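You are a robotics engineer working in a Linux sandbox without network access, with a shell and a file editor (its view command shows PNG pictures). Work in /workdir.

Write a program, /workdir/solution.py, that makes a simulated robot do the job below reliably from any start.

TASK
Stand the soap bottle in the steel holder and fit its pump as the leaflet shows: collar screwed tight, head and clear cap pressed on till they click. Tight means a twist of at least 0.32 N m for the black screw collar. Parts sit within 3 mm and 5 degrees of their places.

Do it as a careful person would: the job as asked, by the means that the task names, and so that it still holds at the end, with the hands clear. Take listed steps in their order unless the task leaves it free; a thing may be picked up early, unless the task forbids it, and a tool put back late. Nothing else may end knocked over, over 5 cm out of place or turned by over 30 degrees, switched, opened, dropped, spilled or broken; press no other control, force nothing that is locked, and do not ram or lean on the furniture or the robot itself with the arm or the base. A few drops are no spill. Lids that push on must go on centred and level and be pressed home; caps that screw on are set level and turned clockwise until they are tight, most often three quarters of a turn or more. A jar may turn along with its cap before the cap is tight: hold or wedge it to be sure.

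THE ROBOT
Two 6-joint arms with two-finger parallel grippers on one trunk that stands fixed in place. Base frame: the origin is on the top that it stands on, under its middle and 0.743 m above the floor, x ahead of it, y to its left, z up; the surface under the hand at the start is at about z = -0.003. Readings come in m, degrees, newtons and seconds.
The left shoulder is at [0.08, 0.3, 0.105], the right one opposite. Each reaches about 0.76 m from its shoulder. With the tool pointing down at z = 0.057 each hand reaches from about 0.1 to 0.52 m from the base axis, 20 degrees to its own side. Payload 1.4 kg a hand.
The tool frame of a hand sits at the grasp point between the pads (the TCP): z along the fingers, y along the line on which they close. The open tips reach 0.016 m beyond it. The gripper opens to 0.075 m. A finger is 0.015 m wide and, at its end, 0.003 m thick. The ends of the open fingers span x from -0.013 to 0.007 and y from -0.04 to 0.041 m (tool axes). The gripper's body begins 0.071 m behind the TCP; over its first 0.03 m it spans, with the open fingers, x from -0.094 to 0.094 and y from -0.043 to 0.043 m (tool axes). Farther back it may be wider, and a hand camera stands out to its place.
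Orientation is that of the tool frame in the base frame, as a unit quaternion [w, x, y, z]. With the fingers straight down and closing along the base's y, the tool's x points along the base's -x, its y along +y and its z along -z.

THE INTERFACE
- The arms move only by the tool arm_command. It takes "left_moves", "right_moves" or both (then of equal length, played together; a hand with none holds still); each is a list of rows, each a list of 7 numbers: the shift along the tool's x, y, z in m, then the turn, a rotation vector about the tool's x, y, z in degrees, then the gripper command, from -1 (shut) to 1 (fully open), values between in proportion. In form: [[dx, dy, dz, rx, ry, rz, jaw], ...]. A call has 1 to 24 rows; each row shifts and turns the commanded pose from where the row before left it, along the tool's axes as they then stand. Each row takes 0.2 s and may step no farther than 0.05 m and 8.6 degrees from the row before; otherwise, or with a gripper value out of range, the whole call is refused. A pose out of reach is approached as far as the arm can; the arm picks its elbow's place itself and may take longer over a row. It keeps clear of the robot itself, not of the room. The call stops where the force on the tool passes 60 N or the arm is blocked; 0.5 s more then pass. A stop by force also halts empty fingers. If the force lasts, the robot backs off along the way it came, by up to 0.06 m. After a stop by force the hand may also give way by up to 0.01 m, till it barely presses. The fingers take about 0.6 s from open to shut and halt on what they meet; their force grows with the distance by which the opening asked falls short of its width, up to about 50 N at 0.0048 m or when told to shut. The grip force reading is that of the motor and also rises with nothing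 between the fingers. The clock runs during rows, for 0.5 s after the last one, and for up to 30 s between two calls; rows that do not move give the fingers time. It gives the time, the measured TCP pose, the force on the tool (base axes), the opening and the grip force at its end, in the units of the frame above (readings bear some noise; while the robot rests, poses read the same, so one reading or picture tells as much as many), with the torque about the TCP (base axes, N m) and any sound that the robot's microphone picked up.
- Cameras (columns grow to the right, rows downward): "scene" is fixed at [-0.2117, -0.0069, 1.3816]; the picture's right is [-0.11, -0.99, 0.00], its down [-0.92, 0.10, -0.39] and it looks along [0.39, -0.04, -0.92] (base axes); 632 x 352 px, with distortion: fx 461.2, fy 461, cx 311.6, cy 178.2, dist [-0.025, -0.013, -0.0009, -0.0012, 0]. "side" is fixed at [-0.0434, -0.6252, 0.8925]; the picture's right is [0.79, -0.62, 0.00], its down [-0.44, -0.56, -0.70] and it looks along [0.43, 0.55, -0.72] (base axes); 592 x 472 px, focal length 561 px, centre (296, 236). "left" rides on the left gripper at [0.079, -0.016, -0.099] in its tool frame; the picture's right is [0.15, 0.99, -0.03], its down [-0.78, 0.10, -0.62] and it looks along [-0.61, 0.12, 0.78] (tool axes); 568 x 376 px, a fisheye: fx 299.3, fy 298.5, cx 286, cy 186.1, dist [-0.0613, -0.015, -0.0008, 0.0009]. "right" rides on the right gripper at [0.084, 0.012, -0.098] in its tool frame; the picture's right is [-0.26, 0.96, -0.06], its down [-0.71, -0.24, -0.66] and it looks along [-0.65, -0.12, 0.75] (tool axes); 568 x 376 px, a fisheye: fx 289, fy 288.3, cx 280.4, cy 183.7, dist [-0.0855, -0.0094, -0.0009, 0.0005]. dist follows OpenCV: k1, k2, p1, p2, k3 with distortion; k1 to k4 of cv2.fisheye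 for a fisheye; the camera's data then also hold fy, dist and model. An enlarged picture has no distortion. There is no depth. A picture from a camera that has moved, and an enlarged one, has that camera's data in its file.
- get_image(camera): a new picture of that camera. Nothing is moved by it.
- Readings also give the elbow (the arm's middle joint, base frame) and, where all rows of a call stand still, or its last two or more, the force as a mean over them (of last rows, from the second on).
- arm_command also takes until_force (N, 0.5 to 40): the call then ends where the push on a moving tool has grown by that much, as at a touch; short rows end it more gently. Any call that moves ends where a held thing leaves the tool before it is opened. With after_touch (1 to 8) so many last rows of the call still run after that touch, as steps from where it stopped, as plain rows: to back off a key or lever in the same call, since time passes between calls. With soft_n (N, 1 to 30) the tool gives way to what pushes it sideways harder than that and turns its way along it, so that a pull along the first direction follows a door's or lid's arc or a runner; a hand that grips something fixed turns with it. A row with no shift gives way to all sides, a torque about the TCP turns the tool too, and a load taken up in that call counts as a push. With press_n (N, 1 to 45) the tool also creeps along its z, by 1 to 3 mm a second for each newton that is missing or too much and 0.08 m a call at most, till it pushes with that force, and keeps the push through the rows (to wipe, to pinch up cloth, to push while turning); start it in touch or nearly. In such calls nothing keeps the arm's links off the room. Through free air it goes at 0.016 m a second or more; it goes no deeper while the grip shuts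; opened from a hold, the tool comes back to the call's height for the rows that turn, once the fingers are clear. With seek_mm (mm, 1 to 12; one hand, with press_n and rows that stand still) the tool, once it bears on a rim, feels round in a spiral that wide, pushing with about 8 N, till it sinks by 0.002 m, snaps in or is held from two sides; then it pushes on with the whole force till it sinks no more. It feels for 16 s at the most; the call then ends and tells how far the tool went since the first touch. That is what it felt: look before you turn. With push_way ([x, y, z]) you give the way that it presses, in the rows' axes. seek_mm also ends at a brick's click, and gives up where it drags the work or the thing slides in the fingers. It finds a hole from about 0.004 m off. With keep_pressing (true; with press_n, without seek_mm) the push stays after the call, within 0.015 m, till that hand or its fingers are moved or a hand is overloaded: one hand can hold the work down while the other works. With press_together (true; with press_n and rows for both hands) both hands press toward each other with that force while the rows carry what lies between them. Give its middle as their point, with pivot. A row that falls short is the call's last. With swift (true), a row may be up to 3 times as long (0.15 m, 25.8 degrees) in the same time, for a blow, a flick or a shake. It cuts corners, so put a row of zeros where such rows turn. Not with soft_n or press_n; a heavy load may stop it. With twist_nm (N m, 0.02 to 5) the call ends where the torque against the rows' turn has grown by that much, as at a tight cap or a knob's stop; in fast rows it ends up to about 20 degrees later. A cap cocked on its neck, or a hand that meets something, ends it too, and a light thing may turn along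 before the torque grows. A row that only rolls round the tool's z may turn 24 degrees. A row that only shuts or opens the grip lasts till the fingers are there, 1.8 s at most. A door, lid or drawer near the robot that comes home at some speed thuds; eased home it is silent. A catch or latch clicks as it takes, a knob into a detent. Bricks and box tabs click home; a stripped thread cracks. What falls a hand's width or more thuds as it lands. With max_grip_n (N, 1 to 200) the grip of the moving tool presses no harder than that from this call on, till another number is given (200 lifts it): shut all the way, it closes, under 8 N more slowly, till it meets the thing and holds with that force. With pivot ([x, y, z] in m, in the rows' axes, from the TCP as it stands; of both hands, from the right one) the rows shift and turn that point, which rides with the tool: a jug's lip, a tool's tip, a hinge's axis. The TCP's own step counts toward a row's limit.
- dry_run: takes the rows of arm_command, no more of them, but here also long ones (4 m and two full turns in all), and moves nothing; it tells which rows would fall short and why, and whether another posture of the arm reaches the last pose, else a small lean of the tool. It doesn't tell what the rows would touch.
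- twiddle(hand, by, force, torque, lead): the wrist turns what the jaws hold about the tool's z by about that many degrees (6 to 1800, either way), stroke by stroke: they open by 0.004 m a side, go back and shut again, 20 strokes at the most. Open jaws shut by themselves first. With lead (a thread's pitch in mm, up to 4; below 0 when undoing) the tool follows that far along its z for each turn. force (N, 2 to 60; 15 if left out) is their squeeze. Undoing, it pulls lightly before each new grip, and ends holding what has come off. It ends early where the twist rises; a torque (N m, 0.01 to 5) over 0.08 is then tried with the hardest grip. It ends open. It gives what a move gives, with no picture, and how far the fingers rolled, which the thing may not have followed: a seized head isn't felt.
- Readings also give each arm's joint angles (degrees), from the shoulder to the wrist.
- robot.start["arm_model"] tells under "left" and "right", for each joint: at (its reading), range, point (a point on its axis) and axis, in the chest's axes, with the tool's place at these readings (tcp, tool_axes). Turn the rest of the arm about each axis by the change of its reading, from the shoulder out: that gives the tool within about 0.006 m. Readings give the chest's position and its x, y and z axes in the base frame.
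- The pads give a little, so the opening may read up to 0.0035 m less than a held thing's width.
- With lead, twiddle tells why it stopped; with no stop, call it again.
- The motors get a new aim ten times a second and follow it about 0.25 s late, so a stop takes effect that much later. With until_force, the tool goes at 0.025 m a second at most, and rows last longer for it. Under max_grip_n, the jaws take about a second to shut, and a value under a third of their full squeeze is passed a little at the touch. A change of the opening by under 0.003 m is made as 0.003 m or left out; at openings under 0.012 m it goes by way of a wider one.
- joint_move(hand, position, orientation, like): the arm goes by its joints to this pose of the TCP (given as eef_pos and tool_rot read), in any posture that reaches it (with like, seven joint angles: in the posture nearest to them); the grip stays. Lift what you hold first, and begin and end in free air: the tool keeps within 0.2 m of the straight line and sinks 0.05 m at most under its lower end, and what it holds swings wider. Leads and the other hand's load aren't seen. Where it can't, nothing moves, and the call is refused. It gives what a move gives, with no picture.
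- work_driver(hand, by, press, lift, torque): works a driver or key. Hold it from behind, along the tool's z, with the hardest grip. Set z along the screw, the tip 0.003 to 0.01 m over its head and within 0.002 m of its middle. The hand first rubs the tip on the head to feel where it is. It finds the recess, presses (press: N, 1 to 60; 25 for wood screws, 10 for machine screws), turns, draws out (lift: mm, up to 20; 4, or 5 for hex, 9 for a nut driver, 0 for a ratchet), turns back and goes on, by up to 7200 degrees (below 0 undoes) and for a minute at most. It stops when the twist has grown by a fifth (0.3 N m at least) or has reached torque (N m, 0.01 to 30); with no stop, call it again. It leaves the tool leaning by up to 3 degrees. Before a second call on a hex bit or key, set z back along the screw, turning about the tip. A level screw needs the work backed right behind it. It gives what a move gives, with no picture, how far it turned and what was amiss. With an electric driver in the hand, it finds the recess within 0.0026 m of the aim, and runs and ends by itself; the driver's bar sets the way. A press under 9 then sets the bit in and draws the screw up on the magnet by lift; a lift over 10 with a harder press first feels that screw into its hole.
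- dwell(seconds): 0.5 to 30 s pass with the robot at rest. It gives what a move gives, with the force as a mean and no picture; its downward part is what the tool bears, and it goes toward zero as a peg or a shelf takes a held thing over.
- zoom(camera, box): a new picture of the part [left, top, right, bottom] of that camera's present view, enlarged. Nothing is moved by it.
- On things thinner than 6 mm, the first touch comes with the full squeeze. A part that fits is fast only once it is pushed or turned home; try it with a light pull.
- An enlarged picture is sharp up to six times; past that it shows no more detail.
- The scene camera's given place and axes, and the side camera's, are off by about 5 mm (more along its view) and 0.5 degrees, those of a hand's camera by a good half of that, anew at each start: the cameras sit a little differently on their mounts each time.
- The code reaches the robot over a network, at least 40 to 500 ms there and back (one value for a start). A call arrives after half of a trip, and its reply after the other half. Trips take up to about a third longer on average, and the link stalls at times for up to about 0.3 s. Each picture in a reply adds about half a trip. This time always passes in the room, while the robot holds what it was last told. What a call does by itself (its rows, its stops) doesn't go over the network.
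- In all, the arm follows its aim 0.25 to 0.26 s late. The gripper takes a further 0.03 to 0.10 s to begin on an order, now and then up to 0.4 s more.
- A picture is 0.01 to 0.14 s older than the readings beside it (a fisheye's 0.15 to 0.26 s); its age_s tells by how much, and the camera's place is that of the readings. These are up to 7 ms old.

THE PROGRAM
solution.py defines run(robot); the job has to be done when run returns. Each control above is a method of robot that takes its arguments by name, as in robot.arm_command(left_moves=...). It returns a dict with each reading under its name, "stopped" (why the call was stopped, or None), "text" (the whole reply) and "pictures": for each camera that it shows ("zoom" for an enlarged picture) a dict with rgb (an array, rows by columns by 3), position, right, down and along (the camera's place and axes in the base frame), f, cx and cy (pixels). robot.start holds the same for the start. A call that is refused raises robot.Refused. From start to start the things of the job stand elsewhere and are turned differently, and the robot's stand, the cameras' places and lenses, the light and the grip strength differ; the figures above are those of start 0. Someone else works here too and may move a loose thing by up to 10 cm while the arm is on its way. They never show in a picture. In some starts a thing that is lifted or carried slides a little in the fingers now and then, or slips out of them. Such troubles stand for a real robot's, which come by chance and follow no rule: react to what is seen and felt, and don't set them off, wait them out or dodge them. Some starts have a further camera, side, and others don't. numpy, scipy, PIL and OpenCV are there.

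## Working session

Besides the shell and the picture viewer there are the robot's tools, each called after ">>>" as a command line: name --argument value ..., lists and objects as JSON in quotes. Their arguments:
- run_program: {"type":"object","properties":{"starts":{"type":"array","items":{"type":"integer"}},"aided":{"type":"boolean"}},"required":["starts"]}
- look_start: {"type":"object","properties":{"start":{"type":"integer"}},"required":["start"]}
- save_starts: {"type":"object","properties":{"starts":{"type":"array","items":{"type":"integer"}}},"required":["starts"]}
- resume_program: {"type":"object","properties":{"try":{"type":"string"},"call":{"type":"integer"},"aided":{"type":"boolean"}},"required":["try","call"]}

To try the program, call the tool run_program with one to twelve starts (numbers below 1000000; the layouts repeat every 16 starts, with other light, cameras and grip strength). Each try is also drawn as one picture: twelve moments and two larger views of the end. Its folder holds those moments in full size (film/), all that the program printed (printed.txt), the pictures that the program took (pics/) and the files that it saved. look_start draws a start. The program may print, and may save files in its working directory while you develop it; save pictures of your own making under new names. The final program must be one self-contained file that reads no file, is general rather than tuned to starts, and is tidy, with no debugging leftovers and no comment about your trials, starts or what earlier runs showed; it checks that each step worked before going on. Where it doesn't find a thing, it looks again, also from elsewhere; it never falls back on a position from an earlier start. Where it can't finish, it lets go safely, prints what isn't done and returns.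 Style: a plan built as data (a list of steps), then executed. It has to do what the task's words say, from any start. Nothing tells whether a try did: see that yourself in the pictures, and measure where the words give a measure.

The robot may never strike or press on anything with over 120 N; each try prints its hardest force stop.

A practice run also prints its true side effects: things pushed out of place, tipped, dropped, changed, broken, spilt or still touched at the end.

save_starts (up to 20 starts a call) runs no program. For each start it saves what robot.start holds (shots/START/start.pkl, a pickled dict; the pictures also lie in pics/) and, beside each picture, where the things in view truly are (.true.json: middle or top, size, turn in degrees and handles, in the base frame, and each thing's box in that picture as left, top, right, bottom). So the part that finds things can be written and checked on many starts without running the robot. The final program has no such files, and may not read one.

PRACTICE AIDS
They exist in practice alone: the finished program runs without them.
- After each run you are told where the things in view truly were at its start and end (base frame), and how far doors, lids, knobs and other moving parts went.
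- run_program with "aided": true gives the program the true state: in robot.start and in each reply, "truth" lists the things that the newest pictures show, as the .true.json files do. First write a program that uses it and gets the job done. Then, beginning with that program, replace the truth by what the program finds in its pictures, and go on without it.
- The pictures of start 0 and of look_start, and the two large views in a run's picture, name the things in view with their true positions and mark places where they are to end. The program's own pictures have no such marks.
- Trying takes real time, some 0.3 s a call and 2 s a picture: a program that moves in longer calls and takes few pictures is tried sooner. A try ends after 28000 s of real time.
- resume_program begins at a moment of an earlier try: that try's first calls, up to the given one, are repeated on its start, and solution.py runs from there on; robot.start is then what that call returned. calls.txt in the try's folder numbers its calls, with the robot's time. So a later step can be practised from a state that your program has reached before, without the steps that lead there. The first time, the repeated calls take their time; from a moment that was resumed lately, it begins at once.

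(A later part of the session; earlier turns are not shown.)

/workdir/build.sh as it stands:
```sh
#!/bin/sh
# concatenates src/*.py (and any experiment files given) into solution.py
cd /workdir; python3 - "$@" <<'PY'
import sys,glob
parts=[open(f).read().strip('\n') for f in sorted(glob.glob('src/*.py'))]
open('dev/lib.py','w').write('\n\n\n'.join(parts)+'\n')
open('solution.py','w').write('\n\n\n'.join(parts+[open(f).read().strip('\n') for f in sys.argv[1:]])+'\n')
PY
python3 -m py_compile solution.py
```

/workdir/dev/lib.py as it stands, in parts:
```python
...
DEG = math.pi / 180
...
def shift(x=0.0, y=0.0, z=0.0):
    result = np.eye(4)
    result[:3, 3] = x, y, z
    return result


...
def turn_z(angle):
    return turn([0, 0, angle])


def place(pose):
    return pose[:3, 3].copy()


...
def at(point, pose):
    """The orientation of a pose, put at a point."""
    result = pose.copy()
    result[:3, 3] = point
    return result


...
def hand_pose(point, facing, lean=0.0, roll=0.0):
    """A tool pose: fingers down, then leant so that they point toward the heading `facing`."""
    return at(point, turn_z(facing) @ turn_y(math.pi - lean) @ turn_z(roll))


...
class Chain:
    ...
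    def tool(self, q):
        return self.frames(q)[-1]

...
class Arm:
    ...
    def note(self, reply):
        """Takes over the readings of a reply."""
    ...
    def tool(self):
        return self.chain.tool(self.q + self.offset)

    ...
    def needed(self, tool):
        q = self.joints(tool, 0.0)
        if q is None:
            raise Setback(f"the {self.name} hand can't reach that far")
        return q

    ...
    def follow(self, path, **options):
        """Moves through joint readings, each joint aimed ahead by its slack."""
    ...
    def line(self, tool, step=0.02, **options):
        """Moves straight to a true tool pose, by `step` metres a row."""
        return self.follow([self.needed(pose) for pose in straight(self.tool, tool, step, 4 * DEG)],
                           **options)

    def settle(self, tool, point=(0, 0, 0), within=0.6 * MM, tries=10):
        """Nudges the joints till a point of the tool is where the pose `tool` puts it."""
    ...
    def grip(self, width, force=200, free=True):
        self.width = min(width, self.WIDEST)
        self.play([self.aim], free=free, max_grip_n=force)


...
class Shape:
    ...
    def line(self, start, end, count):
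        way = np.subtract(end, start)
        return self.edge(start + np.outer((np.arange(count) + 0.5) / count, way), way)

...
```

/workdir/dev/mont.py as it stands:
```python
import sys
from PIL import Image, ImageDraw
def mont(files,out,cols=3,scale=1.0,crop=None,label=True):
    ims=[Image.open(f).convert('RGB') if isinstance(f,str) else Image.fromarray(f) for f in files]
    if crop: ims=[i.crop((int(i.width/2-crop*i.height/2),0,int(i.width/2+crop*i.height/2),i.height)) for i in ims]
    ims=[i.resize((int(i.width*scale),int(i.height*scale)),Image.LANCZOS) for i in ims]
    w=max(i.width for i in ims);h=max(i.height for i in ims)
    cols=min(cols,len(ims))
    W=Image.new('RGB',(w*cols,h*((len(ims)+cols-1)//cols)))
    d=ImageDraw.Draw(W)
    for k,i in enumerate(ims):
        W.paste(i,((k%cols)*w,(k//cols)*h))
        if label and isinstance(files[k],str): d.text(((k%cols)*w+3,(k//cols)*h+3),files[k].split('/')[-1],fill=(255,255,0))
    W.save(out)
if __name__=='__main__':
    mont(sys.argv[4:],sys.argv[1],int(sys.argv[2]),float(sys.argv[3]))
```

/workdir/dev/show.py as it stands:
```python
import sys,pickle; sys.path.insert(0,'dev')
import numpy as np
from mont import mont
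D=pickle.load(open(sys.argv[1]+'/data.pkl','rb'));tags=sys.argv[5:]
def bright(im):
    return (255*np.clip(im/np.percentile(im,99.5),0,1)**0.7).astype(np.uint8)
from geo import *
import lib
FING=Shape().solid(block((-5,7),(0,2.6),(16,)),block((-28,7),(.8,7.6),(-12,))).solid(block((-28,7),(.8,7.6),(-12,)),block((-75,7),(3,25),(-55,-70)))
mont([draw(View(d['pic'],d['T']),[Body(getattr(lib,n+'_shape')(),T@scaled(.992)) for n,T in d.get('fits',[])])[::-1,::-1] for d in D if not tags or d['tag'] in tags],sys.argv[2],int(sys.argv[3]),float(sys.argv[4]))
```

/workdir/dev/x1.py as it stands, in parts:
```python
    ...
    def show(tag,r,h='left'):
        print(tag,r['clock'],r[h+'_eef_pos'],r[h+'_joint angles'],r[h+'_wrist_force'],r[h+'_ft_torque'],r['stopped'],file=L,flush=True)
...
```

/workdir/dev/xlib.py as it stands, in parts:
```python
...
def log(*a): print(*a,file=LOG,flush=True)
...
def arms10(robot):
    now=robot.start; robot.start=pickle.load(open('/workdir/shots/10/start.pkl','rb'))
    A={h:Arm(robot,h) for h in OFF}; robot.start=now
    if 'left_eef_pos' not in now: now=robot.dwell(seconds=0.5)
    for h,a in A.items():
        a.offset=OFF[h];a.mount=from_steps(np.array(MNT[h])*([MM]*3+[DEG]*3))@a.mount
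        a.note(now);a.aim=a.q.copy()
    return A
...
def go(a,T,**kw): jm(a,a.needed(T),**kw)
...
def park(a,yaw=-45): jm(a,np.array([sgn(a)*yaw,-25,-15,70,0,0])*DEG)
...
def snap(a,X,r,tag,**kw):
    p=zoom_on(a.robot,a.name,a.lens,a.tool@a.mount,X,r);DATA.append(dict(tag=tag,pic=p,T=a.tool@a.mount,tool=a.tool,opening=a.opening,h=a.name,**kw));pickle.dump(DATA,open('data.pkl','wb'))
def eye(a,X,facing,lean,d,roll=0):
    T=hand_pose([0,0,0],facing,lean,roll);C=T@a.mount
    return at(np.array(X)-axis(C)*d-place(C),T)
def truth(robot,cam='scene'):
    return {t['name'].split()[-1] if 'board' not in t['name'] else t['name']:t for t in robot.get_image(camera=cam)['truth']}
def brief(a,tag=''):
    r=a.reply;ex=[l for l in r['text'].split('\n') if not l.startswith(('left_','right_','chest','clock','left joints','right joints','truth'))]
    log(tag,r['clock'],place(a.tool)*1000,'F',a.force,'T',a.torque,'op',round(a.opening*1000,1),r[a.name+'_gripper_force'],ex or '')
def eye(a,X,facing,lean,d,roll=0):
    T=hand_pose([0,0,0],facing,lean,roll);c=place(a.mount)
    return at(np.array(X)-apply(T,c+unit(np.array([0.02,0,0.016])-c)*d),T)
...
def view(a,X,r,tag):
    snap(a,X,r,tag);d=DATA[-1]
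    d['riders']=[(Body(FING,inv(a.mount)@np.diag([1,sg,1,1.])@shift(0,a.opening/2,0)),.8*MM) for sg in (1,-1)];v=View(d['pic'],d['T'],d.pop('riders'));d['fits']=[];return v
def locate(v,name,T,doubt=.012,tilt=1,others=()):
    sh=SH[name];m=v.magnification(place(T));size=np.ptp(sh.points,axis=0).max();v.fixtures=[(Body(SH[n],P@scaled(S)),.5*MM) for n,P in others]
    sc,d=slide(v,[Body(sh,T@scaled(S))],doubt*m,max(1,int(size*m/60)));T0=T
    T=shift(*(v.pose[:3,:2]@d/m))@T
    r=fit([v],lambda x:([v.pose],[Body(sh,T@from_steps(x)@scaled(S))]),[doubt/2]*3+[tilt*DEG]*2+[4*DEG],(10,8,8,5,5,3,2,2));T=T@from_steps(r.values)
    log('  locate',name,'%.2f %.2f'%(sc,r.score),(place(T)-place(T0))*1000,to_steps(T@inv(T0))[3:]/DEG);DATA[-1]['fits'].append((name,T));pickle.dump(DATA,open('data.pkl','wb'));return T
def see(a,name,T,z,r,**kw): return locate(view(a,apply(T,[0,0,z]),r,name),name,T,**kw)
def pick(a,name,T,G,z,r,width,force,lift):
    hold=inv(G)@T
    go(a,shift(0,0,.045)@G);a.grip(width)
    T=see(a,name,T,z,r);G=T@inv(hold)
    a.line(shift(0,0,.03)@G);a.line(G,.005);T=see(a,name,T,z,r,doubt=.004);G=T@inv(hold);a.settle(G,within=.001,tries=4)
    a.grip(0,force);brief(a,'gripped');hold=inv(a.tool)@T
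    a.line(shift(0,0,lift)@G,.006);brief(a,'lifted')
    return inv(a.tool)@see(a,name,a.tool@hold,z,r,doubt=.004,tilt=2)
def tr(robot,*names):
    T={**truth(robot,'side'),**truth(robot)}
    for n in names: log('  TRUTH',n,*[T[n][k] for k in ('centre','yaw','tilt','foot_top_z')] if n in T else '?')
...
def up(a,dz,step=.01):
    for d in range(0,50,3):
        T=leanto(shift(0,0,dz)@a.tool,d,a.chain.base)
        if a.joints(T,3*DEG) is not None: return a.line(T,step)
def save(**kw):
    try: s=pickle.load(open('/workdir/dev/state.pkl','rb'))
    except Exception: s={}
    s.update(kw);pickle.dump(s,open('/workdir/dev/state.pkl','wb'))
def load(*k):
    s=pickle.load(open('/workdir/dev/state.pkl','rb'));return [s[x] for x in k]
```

View /workdir/v/a.png

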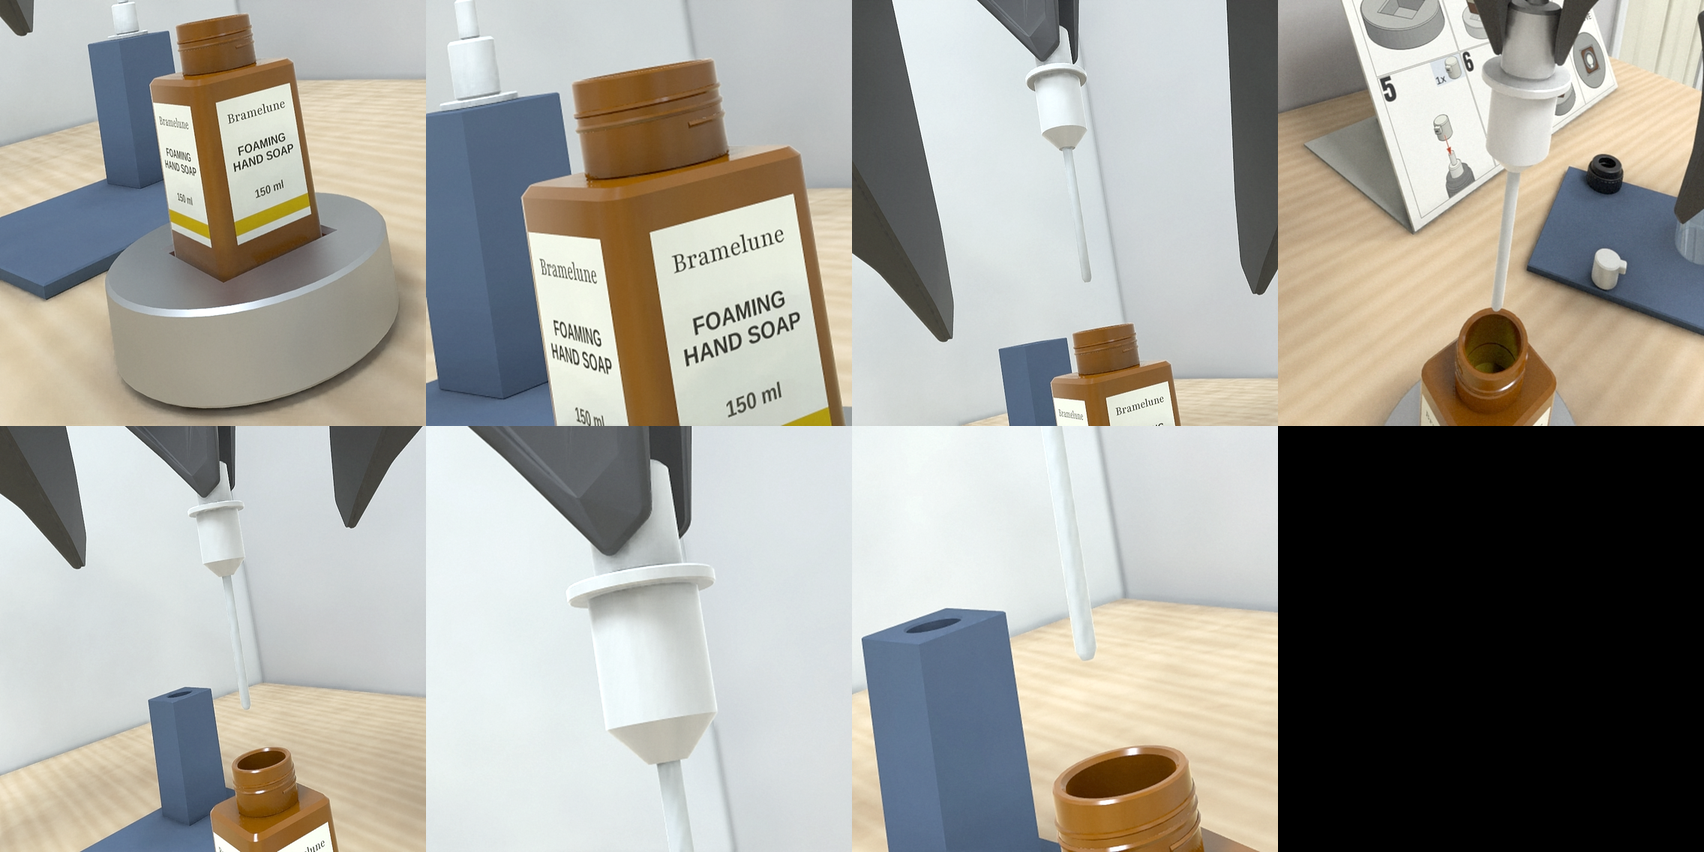

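```bash
cd /workdir && tail -3 runs/010_start10/calls.txt; cat > dev/x7.py <<'EOF'
def run(robot):
    A=arms10(robot);L,R=A['left'],A['right'];L.width=0
    H,hold=load('H','hold');B=H@shift(0,0,.0105)
    for z in (.235,.16):
        G=at(place(B)+[0,0,z-.0105],turn_z(-40*DEG))@inv(hold);L.line(G,.008);L.settle(G,place(hold),tries=4)
        v=view(L,place(H)+[0,0,(z+.11)/2],(z-.11)/2+.03,'both');Ph=locate(v,'pump',L.tool@hold,.004);hold=inv(L.tool)@Ph;B=locate(v,'bottle',B,others=[('pump',Ph)]);tr(robot,'pump')
    G=at(place(B)+[0,0,.105],turn_z(-40*DEG))@inv(hold);L.line(G,.003,free=False);brief(L,'down');tr(robot,'pump')
    snap(R,place(H)+[0,0,.13],.05,'side')
    L.grip(.05);brief(L,'open');tr(robot,'pump');up(L,.06);park(L,0);snap(R,place(H)+[0,0,.13],.05,'side')
    C=shift(.325,-.275,-.002)
    park(R,0);go(L,eye(L,place(H)+[0,0,.13],-62*DEG,62*DEG,.26));L.grip(.075)
    hold=pick(R,'collar',C,hand_pose(place(C)+[0,0,.02],0,12*DEG),.013,.035,.065,25,.06)
    G=at(place(B)+[0,0,.155],turn_z(55*DEG))@inv(hold);go(R,G);brief(R)
    P=B@shift(0,0,.1055)
    for i in range(2):
        v=view(R,place(H)+[0,0,.14],.06,'both');Ch=locate(v,'collar',R.tool@hold,.004);hold=inv(R.tool)@Ch;P=locate(v,'pump',P,others=[('collar',Ch)])
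        G=at(place(P)+[0,0,.046],turn_z(55*DEG))@inv(hold);R.line(G,.005);R.settle(G,place(hold));tr(robot,'collar','pump')
    snap(L,place(H)+[0,0,.14],.06,'side')
    save(P=P,chold=hold,B=B)
EOF
./build.sh dev/xlib.py dev/x7.py
```

```text
65 70.8 s zoom
66 70.9 s get_image
67 71.0 s get_image
```

>>> resume_program --try "010_start10" --call 67 --aided true

```text
start 10: the program ran to its end; ended at 132 s after 68 calls; force stops 0; side effects: the hand isn't clear of pump engine; picture: runs/011_start10/film.png
truly, at the start (base frame, m): steel holder middle [0.256, -0.018, 0.006], turned 171.0 degrees; hand soap bottle middle [0.358, 0.14, 0.05], turned -110.0 degrees; foaming pump middle [0.348, 0.202, 0.07], turned -2.0 degrees; black screw collar middle [0.325, -0.275, 0.011], turned 64.0 degrees; white pump head middle [0.266, -0.172, 0.008], turned -69.0 degrees; clear cap middle [0.223, -0.261, 0.016], turned 108.0 degrees; pump leaflet middle [0.517, -0.305, 0.121], turned -88.0 degrees; bottle board middle [0.306, 0.167, 0.044], turned -88.0 degrees; cap board middle [0.264, -0.235, -0.006], turned -71.0 degrees
truly, at the end (base frame, m): steel holder middle [0.256, -0.018, 0.006], turned 171.0 degrees; hand soap bottle middle [0.256, -0.019, 0.053], turned -99.0 degrees; foaming pump middle [0.256, -0.019, 0.078], turned -42.0 degrees; black screw collar middle [0.298, -0.223, 0.011], turned 67.0 degrees; white pump head middle [0.266, -0.171, 0.008], turned -68.0 degrees; clear cap middle [0.22, -0.261, 0.017], turned -166.0 degrees; bottle board middle [0.305, 0.166, 0.044], turned -88.0 degrees; cap board middle [0.263, -0.234, -0.006], turned -70.0 degrees; pump leaflet middle [0.517, -0.305, 0.121], turned -88.0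 degrees
```

```bash
cd /workdir && R=$(ls -d runs/* | tail -1); cat $R/log.txt; tail -1 $R/calls.txt; python3 dev/show.py $R v/a.png 4 0.7 side both
```

```text
  locate pump 0.39 0.66 [ 0.2  -0.53 -0.29] [0.1  0.18 0.  ]
  locate bottle 0.50 0.59 [ 1.81 -0.81 -1.37] [-0.45  0.29  0.32]
  TRUTH pump [0.253, -0.018, 0.197] -42.0 1 [0.129, 0.266]
  locate pump 0.43 0.71 [-0.04  0.14  0.08] [-0.06 -0.05 -0.  ]
  locate bottle 0.38 0.56 [-0.26 -1.18 -0.39] [ 0.    0.11 -0.05]
  TRUTH pump [0.255, -0.018, 0.119] -42.0 1 [0.051, 0.188]
down 81.6 [252.81 -15.69 131.85] F [-0.5 -0.4  3.3] T [0.16 0.1  0.07] op 16.2 16.9 
  TRUTH pump [0.257, -0.019, 0.08] -42.0 1 [0.011, 0.149]
open 82.8 [252.71 -15.69 131.95] F [-1.2  1.   1.6] T [0.08 0.06 0.  ] op 50.2 0.1 
  TRUTH pump [0.256, -0.019, 0.078] -42.0 0 [0.009, 0.146]
  locate collar 0.05 0.06 [-2.63  4.04 -3.89] [-0.03 -0.01  0.  ]
  locate collar 0.06 0.09 [-2.12  4.35 -3.56] [-0.03 -0.02  0.  ]
gripped 109.0 [ 326.46 -266.21   13.81] F [-0.1 -1.5  6.9] T [-0.14  0.16  0.05] op 0.0 7.7 
lifted 111.6 [ 320.8  -265.83   62.37] F [ 0.4  1.  -3.2] T [-0.03 -0.11  0.05] op 0.0 7.8 
  locate collar 0.03 0.07 [ 1.38 -3.6   2.72] [ 0.17 -0.06 -0.  ]
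 114.5 [253.72 -13.41 177.5 ] F [-3.6 -8.2 -7.8] T [ 0.1  -0.1  -0.02] op 0.0 7.1 
  locate collar 0.05 0.11 [2.42 1.06 3.37] [-0.01 -0.03  0.  ]
  locate pump 0.57 0.69 [ 1.   -0.72 -0.17] [ 0.37 -0.4   0.  ]
  TRUTH collar [0.298, -0.223, 0.011] 67.0 0 [-0.002, 0.024]
  TRUTH pump [0.256, -0.019, 0.078] -42.0 0 [0.009, 0.146]
  locate collar 0.05 0.08 [1.12 1.51 2.22] [-0.02  0.01  0.  ]
  locate pump 0.58 0.70 [ 1.88 -0.69  0.66] [ 0.12 -0.37  0.  ]
  TRUTH collar [0.298, -0.223, 0.011] 67.0 0 [-0.002, 0.024]
  TRUTH pump [0.256, -0.019, 0.078] -42.0 0 [0.009, 0.146]
135 132.3 s zoom
```

View /workdir/v/a.png

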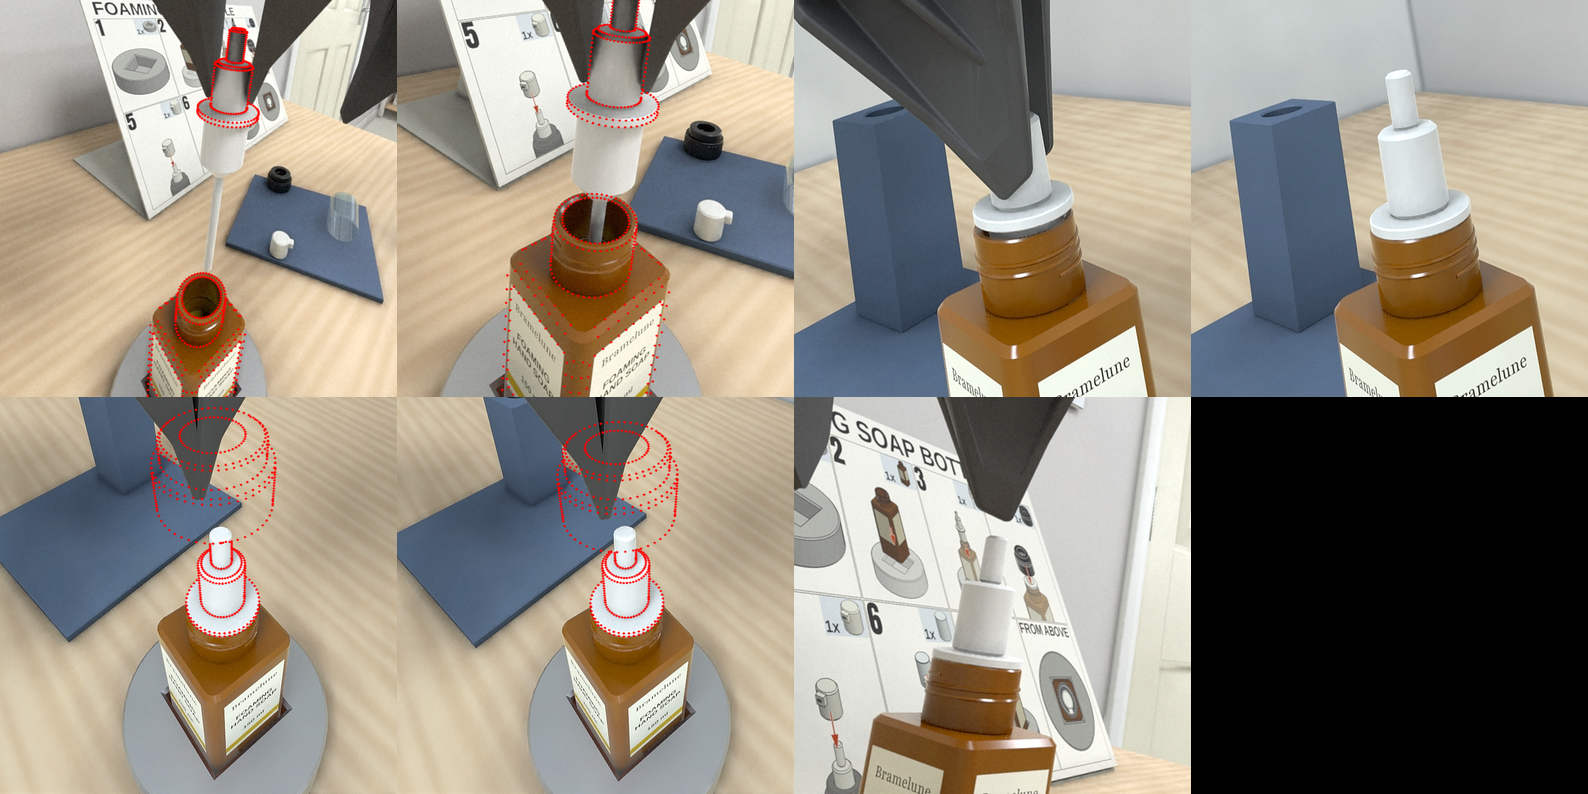

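```bash
cd /workdir && sed -n 88,112p runs/011_start10/calls.txt | tr '\n' ';'; python3 dev/show.py runs/011_start10 v/a.png 3 0.5 collar; ls runs/011_start10/film
```

```text
88 88.4 s arm_command;89 88.4 s zoom;90 91.2 s arm_command;91 94.2 s arm_command;92 95.2 s arm_command;93 97.9 s arm_command;94 98.9 s arm_command;95 98.9 s zoom;96 100.0 s arm_command;97 101.7 s arm_command;98 101.8 s zoom;99 102.6 s arm_command;100 103.4 s arm_command;101 104.2 s arm_command;102 105.0 s arm_command;103 109.0 s arm_command;104 111.6 s arm_command;105 111.6 s zoom;106 114.5 s arm_command;107 114.5 s zoom;108 115.6 s arm_command;109 116.4 s arm_command;110 117.1 s arm_command;111 117.9 s arm_command;112 118.7 s arm_command;00_40s.png
01_55s.png
02_69s.png
03_71s.png
04_78s.png
05_82s.png
06_88s.png
07_100s.png
08_116s.png
09_122s.png
10_131s.png
11_132s.png
```

View /workdir/runs/011_start10/film.png

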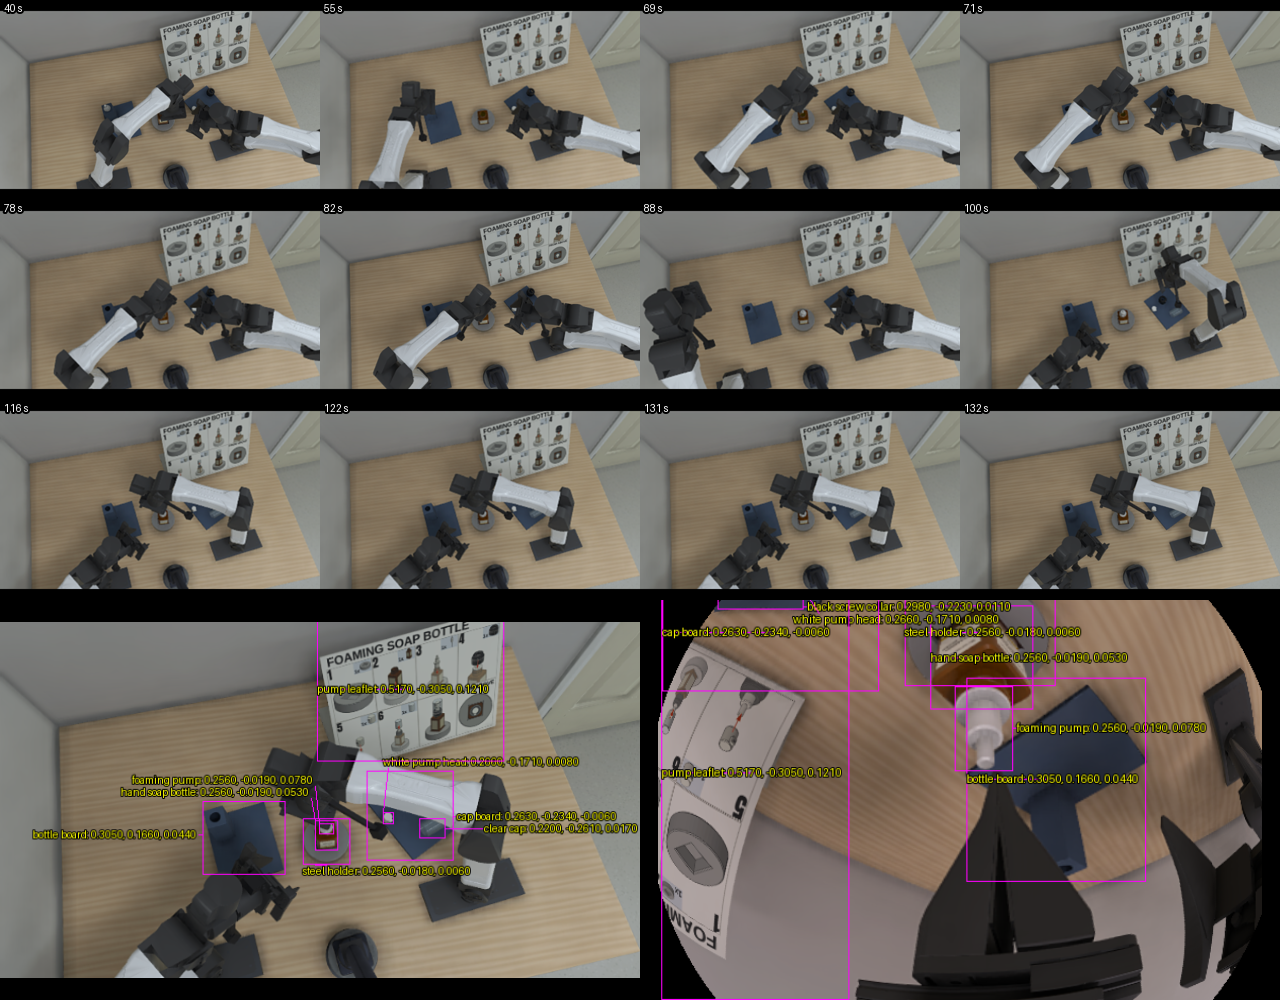

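```bash
cd /workdir && cat > dev/x7.py <<'EOF'
def run(robot):
    A=arms10(robot);L,R=A['left'],A['right']
    H,B=load('H','B')
    T={**truth(robot,'right'),**truth(robot)};C=shift(*T['collar']['centre'][:2],-.002);log(C)
    hold=pick(R,'collar',C,hand_pose(place(C)+[0,0,.02],15*DEG,12*DEG),.013,.035,.065,25,.06)
    G=at(place(B)+[0,0,.16],turn_z(40*DEG))@inv(hold);up(R,.1,.02);R.line(G);brief(R)
    P=B@shift(0,0,.1055)
    for i in range(2):
        v=view(R,place(H)+[0,0,.15],.05,'both');Ch=locate(v,'collar',R.tool@hold,.004);hold=inv(R.tool)@Ch;P=locate(v,'pump',P,others=[('collar',Ch)])
        G=at(place(P)+[0,0,.046],turn_z(40*DEG))@inv(hold);R.line(G,.005);R.settle(G,place(hold));tr(robot,'collar','pump')
    snap(L,place(H)+[0,0,.14],.06,'side')
    save(P=P,chold=hold,B=B)
    for z in (.028,.006,-.002):
        G=at(place(P)+[0,0,z],turn_z(40*DEG))@inv(hold);R.line(G,.003);brief(R,'z%g'%z)
        if z>0: R.settle(G,place(hold),tries=5)
        tr(robot,'collar');snap(L,place(H)+[0,0,.125],.04,'side')
    G=at(place(P)+[0,0,-.016],turn_z(40*DEG))@inv(hold);R.line(G,.002,free=False);brief(R,'down');tr(robot,'collar');snap(L,place(H)+[0,0,.125],.04,'side')
    R.grip(.06);brief(R,'open');tr(robot,'collar');snap(L,place(H)+[0,0,.125],.04,'side')
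EOF
./build.sh dev/xlib.py dev/x7.py
cat > dev/last.sh <<'EOF'
#!/bin/sh
cd /workdir; R=$(ls -d runs/* | tail -1); cat $R/log.txt; tail -1 $R/calls.txt; [ $# -gt 0 ] && python3 dev/show.py $R v/a.png "$@"; true
EOF
chmod +x dev/last.sh
```

```text
(no output)
```

>>> resume_program --try "011_start10" --call 94 --aided true

```text
start 10: the program ran to its end; ended at 142 s after 62 calls; force stops 0; side effects: the hand isn't clear of pump engine; picture: runs/012_start10/film.png
truly, at the start (base frame, m): steel holder middle [0.256, -0.018, 0.006], turned 171.0 degrees; hand soap bottle middle [0.358, 0.14, 0.05], turned -110.0 degrees; foaming pump middle [0.348, 0.202, 0.07], turned -2.0 degrees; black screw collar middle [0.325, -0.275, 0.011], turned 64.0 degrees; white pump head middle [0.266, -0.172, 0.008], turned -69.0 degrees; clear cap middle [0.223, -0.261, 0.016], turned 108.0 degrees; pump leaflet middle [0.517, -0.305, 0.121], turned -88.0 degrees; bottle board middle [0.306, 0.167, 0.044], turned -88.0 degrees; cap board middle [0.264, -0.235, -0.006], turned -71.0 degrees
truly, at the end (base frame, m): steel holder middle [0.256, -0.018, 0.006], turned 171.0 degrees; hand soap bottle middle [0.257, -0.018, 0.053], turned -99.0 degrees; foaming pump middle [0.257, -0.018, 0.078], turned -42.0 degrees; black screw collar middle [0.257, -0.018, 0.114], turned 107.0 degrees; white pump head middle [0.266, -0.172, 0.008], turned -69.0 degrees; clear cap middle [0.223, -0.261, 0.016], turned -170.0 degrees; bottle board middle [0.305, 0.166, 0.044], turned -88.0 degrees; cap board middle [0.264, -0.235, -0.006], turned -71.0 degrees; pump leaflet middle [0.517, -0.305, 0.121], turned -88.0 degrees
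```

```bash
cd /workdir && dev/last.sh 4 0.6 side both
```

```text
[[ 1.    0.    0.    0.3 ]
 [ 0.    1.    0.   -0.23]
 [ 0.    0.    1.   -0.  ]
 [ 0.    0.    0.    1.  ]]
  locate collar 0.54 0.72 [-2.72 -6.73  0.23] [-0.45  0.42 -0.  ]
  locate collar 0.52 0.73 [-1.05 -1.1  -0.52] [-0.14  0.42 -0.01]
gripped 109.5 [ 294.02 -233.19   16.29] F [-2.1  0.3 -0.1] T [ 0.   -0.07 -0.03] op 36.2 20.9 
lifted 112.3 [ 294.68 -232.26   75.07] F [ 0.2 -0.3 -3.4] T [ 0.02 -0.08  0.04] op 36.2 21.5 
  locate collar 0.54 0.75 [ 0.59 -0.56  0.44] [-0.01 -0.01  0.  ]
 116.9 [255.24 -19.82 182.46] F [-3.7 -7.4 -6.3] T [ 0.12 -0.07  0.  ] op 36.2 20.9 
  locate collar 0.52 0.74 [-0.01  0.03  0.02] [ 0.06 -0.02  0.  ]
  locate pump 0.64 0.73 [ 1.28 -0.52 -0.41] [ 0.4  -0.54  0.  ]
  TRUTH collar [0.255, -0.018, 0.165] 107.0 1 [0.152, 0.178]
  TRUTH pump [0.256, -0.019, 0.078] -42.0 0 [0.009, 0.146]
  locate collar 0.54 0.74 [ 0.03 -0.    0.04] [ 0.04 -0.09 -0.  ]
  locate pump 0.58 0.73 [ 0.98 -0.73  0.6 ] [ 0.32 -0.25 -0.  ]
  TRUTH collar [0.256, -0.019, 0.167] 107.0 1 [0.153, 0.18]
  TRUTH pump [0.256, -0.019, 0.078] -42.0 0 [0.009, 0.146]
z0.028 130.8 [258.18 -21.42 153.1 ] F [2.7 4.7 2.9] T [-0.09  0.04 -0.03] op 36.2 21.5 
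  TRUTH collar [0.257, -0.019, 0.147] 107.0 0 [0.134, 0.16]
z0.006 136.5 [258.06 -21.1  129.63] F [2.4 4.7 2.7] T [-0.11  0.06 -0.02] op 36.2 21.4 
  TRUTH collar [0.256, -0.019, 0.124] 107.0 0 [0.112, 0.137]
z-0.002 137.9 [257.46 -20.74 121.58] F [3.  5.  2.3] T [-0.06  0.04  0.01] op 36.2 21.0 
  TRUTH collar [0.256, -0.019, 0.116] 107.0 0 [0.103, 0.129]
down 140.1 [258.05 -20.56 118.14] F [2.8 5.  8. ] T [-0.24  0.12  0.01] op 36.2 20.5 
  TRUTH collar [0.257, -0.018, 0.114] 107.0 0 [0.101, 0.127]
open 141.4 [257.41 -21.46 116.81] F [1.3 2.2 4.8] T [-0.12  0.08  0.06] op 60.2 0.1 
  TRUTH collar [0.257, -0.018, 0.114] 107.0 0 [0.101, 0.127]
156 141.6 s zoom
```

View /workdir/v/a.png

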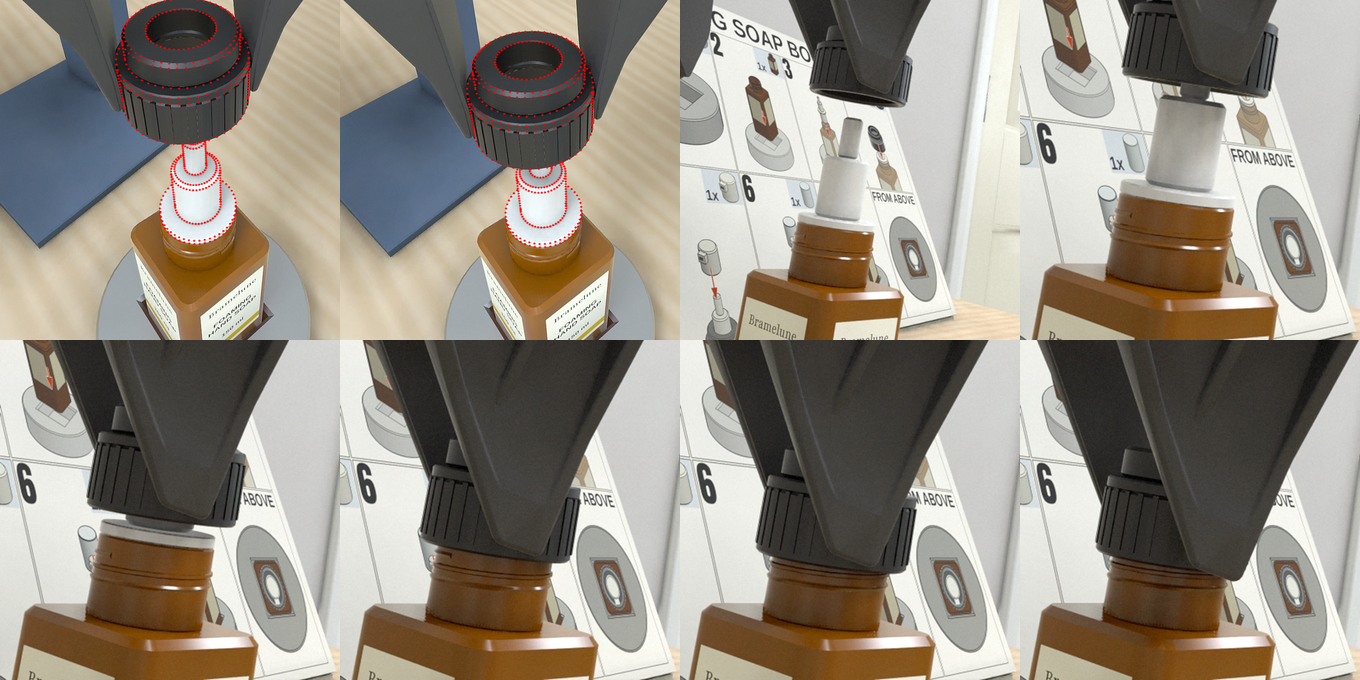

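```bash
cd /workdir && cat > dev/x8.py <<'EOF'
def run(robot):
    A=arms10(robot);L,R=A['left'],A['right'];R.width=.06
    H,B,P=load('H','B','P');C=shift(*(place(P)+[0,0,-.005]))
    G=hand_pose(place(C)+[0,0,.019],55*DEG,0,0);R.line(G,.004);R.settle(G)
    C=see(R,'collar',C,.013,.035,doubt=.004);G=hand_pose(place(C)+[0,0,.019],55*DEG,0,0);R.settle(G);brief(R)
    for by in (90,180,360,90):
        r=robot.twiddle(hand='right',by=by,force=20,torque=0.45,lead=3);R.note(r);brief(R,'tw');log(R.q/DEG,[k for k in r if not k.startswith(('left','right'))]);tr(robot,'collar','bottle','holder');snap(L,place(H)+[0,0,.125],.04,'side')
    log(robot.get_image(camera='left')['truth'])
EOF
./build.sh dev/xlib.py dev/x8.py
```

```text
(no output)
```

>>> resume_program --try "012_start10" --call 156 --aided true

```text
start 10: the program ran to its end; ended at 269 s after 27 calls; force stops 0; side effects: pump bottle is still touched; picture: runs/013_start10/film.png
truly, at the start (base frame, m): steel holder middle [0.256, -0.018, 0.006], turned 171.0 degrees; hand soap bottle middle [0.358, 0.14, 0.05], turned -110.0 degrees; foaming pump middle [0.348, 0.202, 0.07], turned -2.0 degrees; black screw collar middle [0.325, -0.275, 0.011], turned 64.0 degrees; white pump head middle [0.266, -0.172, 0.008], turned -69.0 degrees; clear cap middle [0.223, -0.261, 0.016], turned 108.0 degrees; pump leaflet middle [0.517, -0.305, 0.121], turned -88.0 degrees; bottle board middle [0.306, 0.167, 0.044], turned -88.0 degrees; cap board middle [0.264, -0.235, -0.006], turned -71.0 degrees
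truly, at the end (base frame, m): steel holder middle [0.256, -0.018, 0.006], turned 171.0 degrees; hand soap bottle middle [0.257, -0.018, 0.053], turned -99.0 degrees; foaming pump middle [0.257, -0.018, 0.078], turned -42.0 degrees; black screw collar middle [0.257, -0.018, 0.113], turned 17.0 degrees; white pump head middle [0.266, -0.172, 0.008], turned -69.0 degrees; clear cap middle [0.223, -0.261, 0.016], turned -170.0 degrees; bottle board middle [0.305, 0.166, 0.044], turned -88.0 degrees; cap board middle [0.264, -0.235, -0.006], turned -71.0 degrees; pump leaflet middle [0.517, -0.305, 0.121], turned -88.0 degrees
```

```bash
cd /workdir && dev/last.sh 4 0.6 side both | cut -c1-1500
```

```text
  locate collar 0.47 0.64 [-2.74  0.64 -1.7 ] [-0.11  0.64 -0.  ]
 149.0 [255.94 -20.12 117.98] F [4.  5.5 2.5] T [-0.04  0.07 -0.01] op 60.2 0.1 
tw 157.7 [254.86 -17.68 117.6 ] F [1.8 3.  2.3] T [-0.09  0.03  0.07] op 55.6 0.1 ['fingers rolled: 90.0', 'strokes: 2']
[49.78 15.84 -2.72 74.75  0.57 82.31] ['stopped', 'text', 'clock', 'chest position', 'chest axes', 'fingers rolled', 'strokes', 'truth', 'pictures']
  TRUTH collar [0.256, -0.018, 0.113] 19.0 0 [0.1, 0.126]
  TRUTH bottle [0.256, -0.018, 0.053] -100.0 0 [0.001, 0.106]
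  TRUTH holder [0.256, -0.018, 0.006] 171.0 0 [-0.01, 0.022]
tw 190.2 [255.07 -20.39 102.87] F [ 1.   1.4 -0.3] T [0.01 0.02 0.03] op 36.2 16.4 ['fingers rolled: 3.0', 'strokes: 3', 'stopped: the arm has no room for the strokes']
[ 49.93   9.54   8.54  69.51   1.08 117.27] ['stopped', 'text', 'clock', 'chest position', 'chest axes', 'fingers rolled', 'strokes', 'truth', 'pictures']
  TRUTH collar [0.255, -0.019, 0.113] 19.0 0 [0.1, 0.126]
  TRUTH bottle [0.256, -0.019, 0.053] -100.0 0 [0.001, 0.106]
  TRUTH holder [0.256, -0.018, 0.006] 171.0 0 [-0.01, 0.022]
tw 244.6 [255.63 -20.65  88.08] F [-2.9 -0.9 -0.7] T [ 0.02 -0.06 -0.01] op 54.5 16.6 ['fingers rolled: 3.0', 'strokes: 3', 'stopped: the arm has no room for the strokes']
[ 49.45   9.48  12.15  65.58   1.93 117.79] ['stopped', 'text', 'clock', 'chest position', 'chest axes', 'fingers rolled', 'strokes', 'truth', 'pictures']
  TRUTH collar [0.256, -0.018, 0.113] 17.0 0 [0.1, 0.126]
  TRUTH bottle [0.256, -0.018, 0.053] -99.0 0 [0.001, 0.106]
  TRUTH holder [0.256, -0.018, 0.006] 171.0 0 [-0.01, 0.022]
tw 268.6 [257.01 -21.33  82.28] F [2.4 4.  1.3] T [-0.05  0.01  0.01] op 54.8 15.9 ['fingers rolled: 3.0', 'strokes: 3', 'stopped: the arm has no room for the strokes']
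[ 49.07  10.59  12.13  65.46   2.17 117.66] ['stopped', 'text', 'clock', 'chest position', 'chest axes', 'fingers rolled', 'strokes', 'truth', 'pictures']
  TRUTH collar [0.257, -0.018, 0.113] 17.0 0 [0.1, 0.126]
  TRUTH bottle [0.257, -0.018, 0.053] -99.0 0 [0.001, 0.106]
  TRUTH holder [0.256, -0.018, 0.006] 171.0 0 [-0.01, 0.022]
[{'name': 'steel holder', 'centre': [0.256, -0.018, 0.006], 'size': [0.105, 0.105, 0.032], 'yaw': 171.0, 'tilt': 0, 'foot_top_z': [-0.01, 0.022]}, {'name': 'hand soap bottle', 'centre': [0.257, -0.018, 0.053], 'size': [0.044, 0.044, 0.105], 'yaw': -99.0, 'tilt': 0, 'foot_top_z': [0.001, 0.106]}, {'name': 'foaming pump', 'centre': [0.257, -0.018, 0.078], 'size': [0.029, 0.029, 0.137], 'yaw': -42.0, 'tilt': 0, 'foot_top_z': [0.009, 0.146]}, {'name': 'black screw collar', 'centre': [0.257, -0.018, 0.113], 'size': [0.037, 0.037, 0.026], 'yaw': 17.0, 'tilt': 0, 'foot_top_z': [0.1, 0.126]}, {'name': 'white pump head', 'centre': [0.266, -0.172, 0.008], 'size': [0.02, 0.025, 0.021], 'yaw': -69.0, 'tilt': 0, 'foot_top_z': [-0.002, 0.019]}, {'name': 'clear cap', 'centre': [0.223, -0.261, 0.016], 'size': [0.037, 0.037, 0.05], 'yaw': -170.0, 'tilt': 90, 'foot_top_z': [-0.002, 0.035]}, {'name': 'bottle board', 'centre': [0.305, 0.166, 0.044], 'size': [0.143, 0.172, 0.108], 'yaw': -88.0, 'tilt': 0, 'foot_top_z': [-0.01, 0.098]}, {'name': 'cap board', 'centre': [0.264, -0.235, -0.006], 'size': [0.141, 0.173, 0.008], 'yaw': -71.0, 'tilt': 0, 'foot_top_z': [-0.01, -0.002]}, {'name': 'pump leaflet', 'centre': [0.517, -0.305, 0.121], 'size': [0.414, 0.19, 0.262], 'yaw': -88.0, 'tilt': 0, 'foot_top_z': [-0.01, 0.252]}]
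183 268.9 s get_image
```

View /workdir/v/a.png

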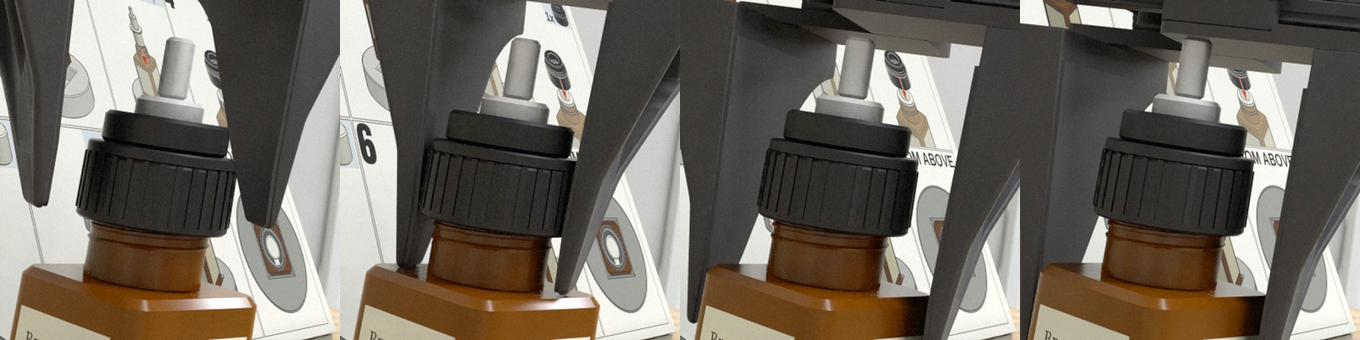

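```bash
cd /workdir && cat > dev/x8.py <<'EOF'
def run(robot):
    A=arms10(robot);L,R=A['left'],A['right'];R.width=.06
    H,B,P=load('H','B','P');C=shift(*(place(P)+[-.0027,0.0006,-.0065]))
    go(L,eye(L,place(H)+[0,0,.125],-62*DEG,66*DEG,.30))
    G=lambda r,dz=0:hand_pose(place(C)+[0,0,.019+dz],55*DEG,0,r*DEG)
    R.line(G(0),.004);r0=0
    for k in range(5):
        R.follow([R.needed(G(r)) for r in np.arange(r0,-70.1,-5)]);R.settle(G(-70),tries=3)
        C=shift(*place(see(R,'collar',C,.013,.035,doubt=.004)));R.settle(G(-70),tries=4)
        R.grip(0,200);brief(R,'grip')
        for a in range(-70,70,35):
            ok=R.follow([R.needed(G(r,-(r+70)/360*.003)) for r in np.arange(a+5,a+35.1,5)],free=False);brief(R,' r%d lag%s'%(a+35,(R.aim-R.q)/DEG));r0=a+35
            if abs(R.torque[2])>.6 or not ok: break
        tr(robot,'collar','bottle','holder');tight=abs(R.torque[2])>.6
        R.grip(.055);brief(R,'open');snap(L,place(H)+[0,0,.125],.04,'side')
        if tight: break
    tr(robot,'collar','bottle','holder','pump')
EOF
./build.sh dev/xlib.py dev/x8.py
```

```text
(no output)
```

>>> resume_program --try "012_start10" --call 156 --aided true

```text
start 10: the program ran to its end; ended at 251 s after 93 calls; force stops 0; side effects: the hand isn't clear of pump engine; picture: runs/014_start10/film.png
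truly, at the start (base frame, m): steel holder middle [0.256, -0.018, 0.006], turned 171.0 degrees; hand soap bottle middle [0.358, 0.14, 0.05], turned -110.0 degrees; foaming pump middle [0.348, 0.202, 0.07], turned -2.0 degrees; black screw collar middle [0.325, -0.275, 0.011], turned 64.0 degrees; white pump head middle [0.266, -0.172, 0.008], turned -69.0 degrees; clear cap middle [0.223, -0.261, 0.016], turned 108.0 degrees; pump leaflet middle [0.517, -0.305, 0.121], turned -88.0 degrees; bottle board middle [0.306, 0.167, 0.044], turned -88.0 degrees; cap board middle [0.264, -0.235, -0.006], turned -71.0 degrees
truly, at the end (base frame, m): steel holder middle [0.256, -0.018, 0.006], turned 171.0 degrees; hand soap bottle middle [0.257, -0.018, 0.053], turned -99.0 degrees; foaming pump middle [0.257, -0.017, 0.078], turned -40.0 degrees; black screw collar middle [0.257, -0.018, 0.108], turned 132.0 degrees; white pump head middle [0.266, -0.172, 0.008], turned -69.0 degrees; clear cap middle [0.223, -0.261, 0.016], turned -170.0 degrees; bottle board middle [0.305, 0.166, 0.044], turned -88.0 degrees; cap board middle [0.264, -0.235, -0.006], turned -71.0 degrees; pump leaflet middle [0.517, -0.305, 0.121], turned -88.0 degrees
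```

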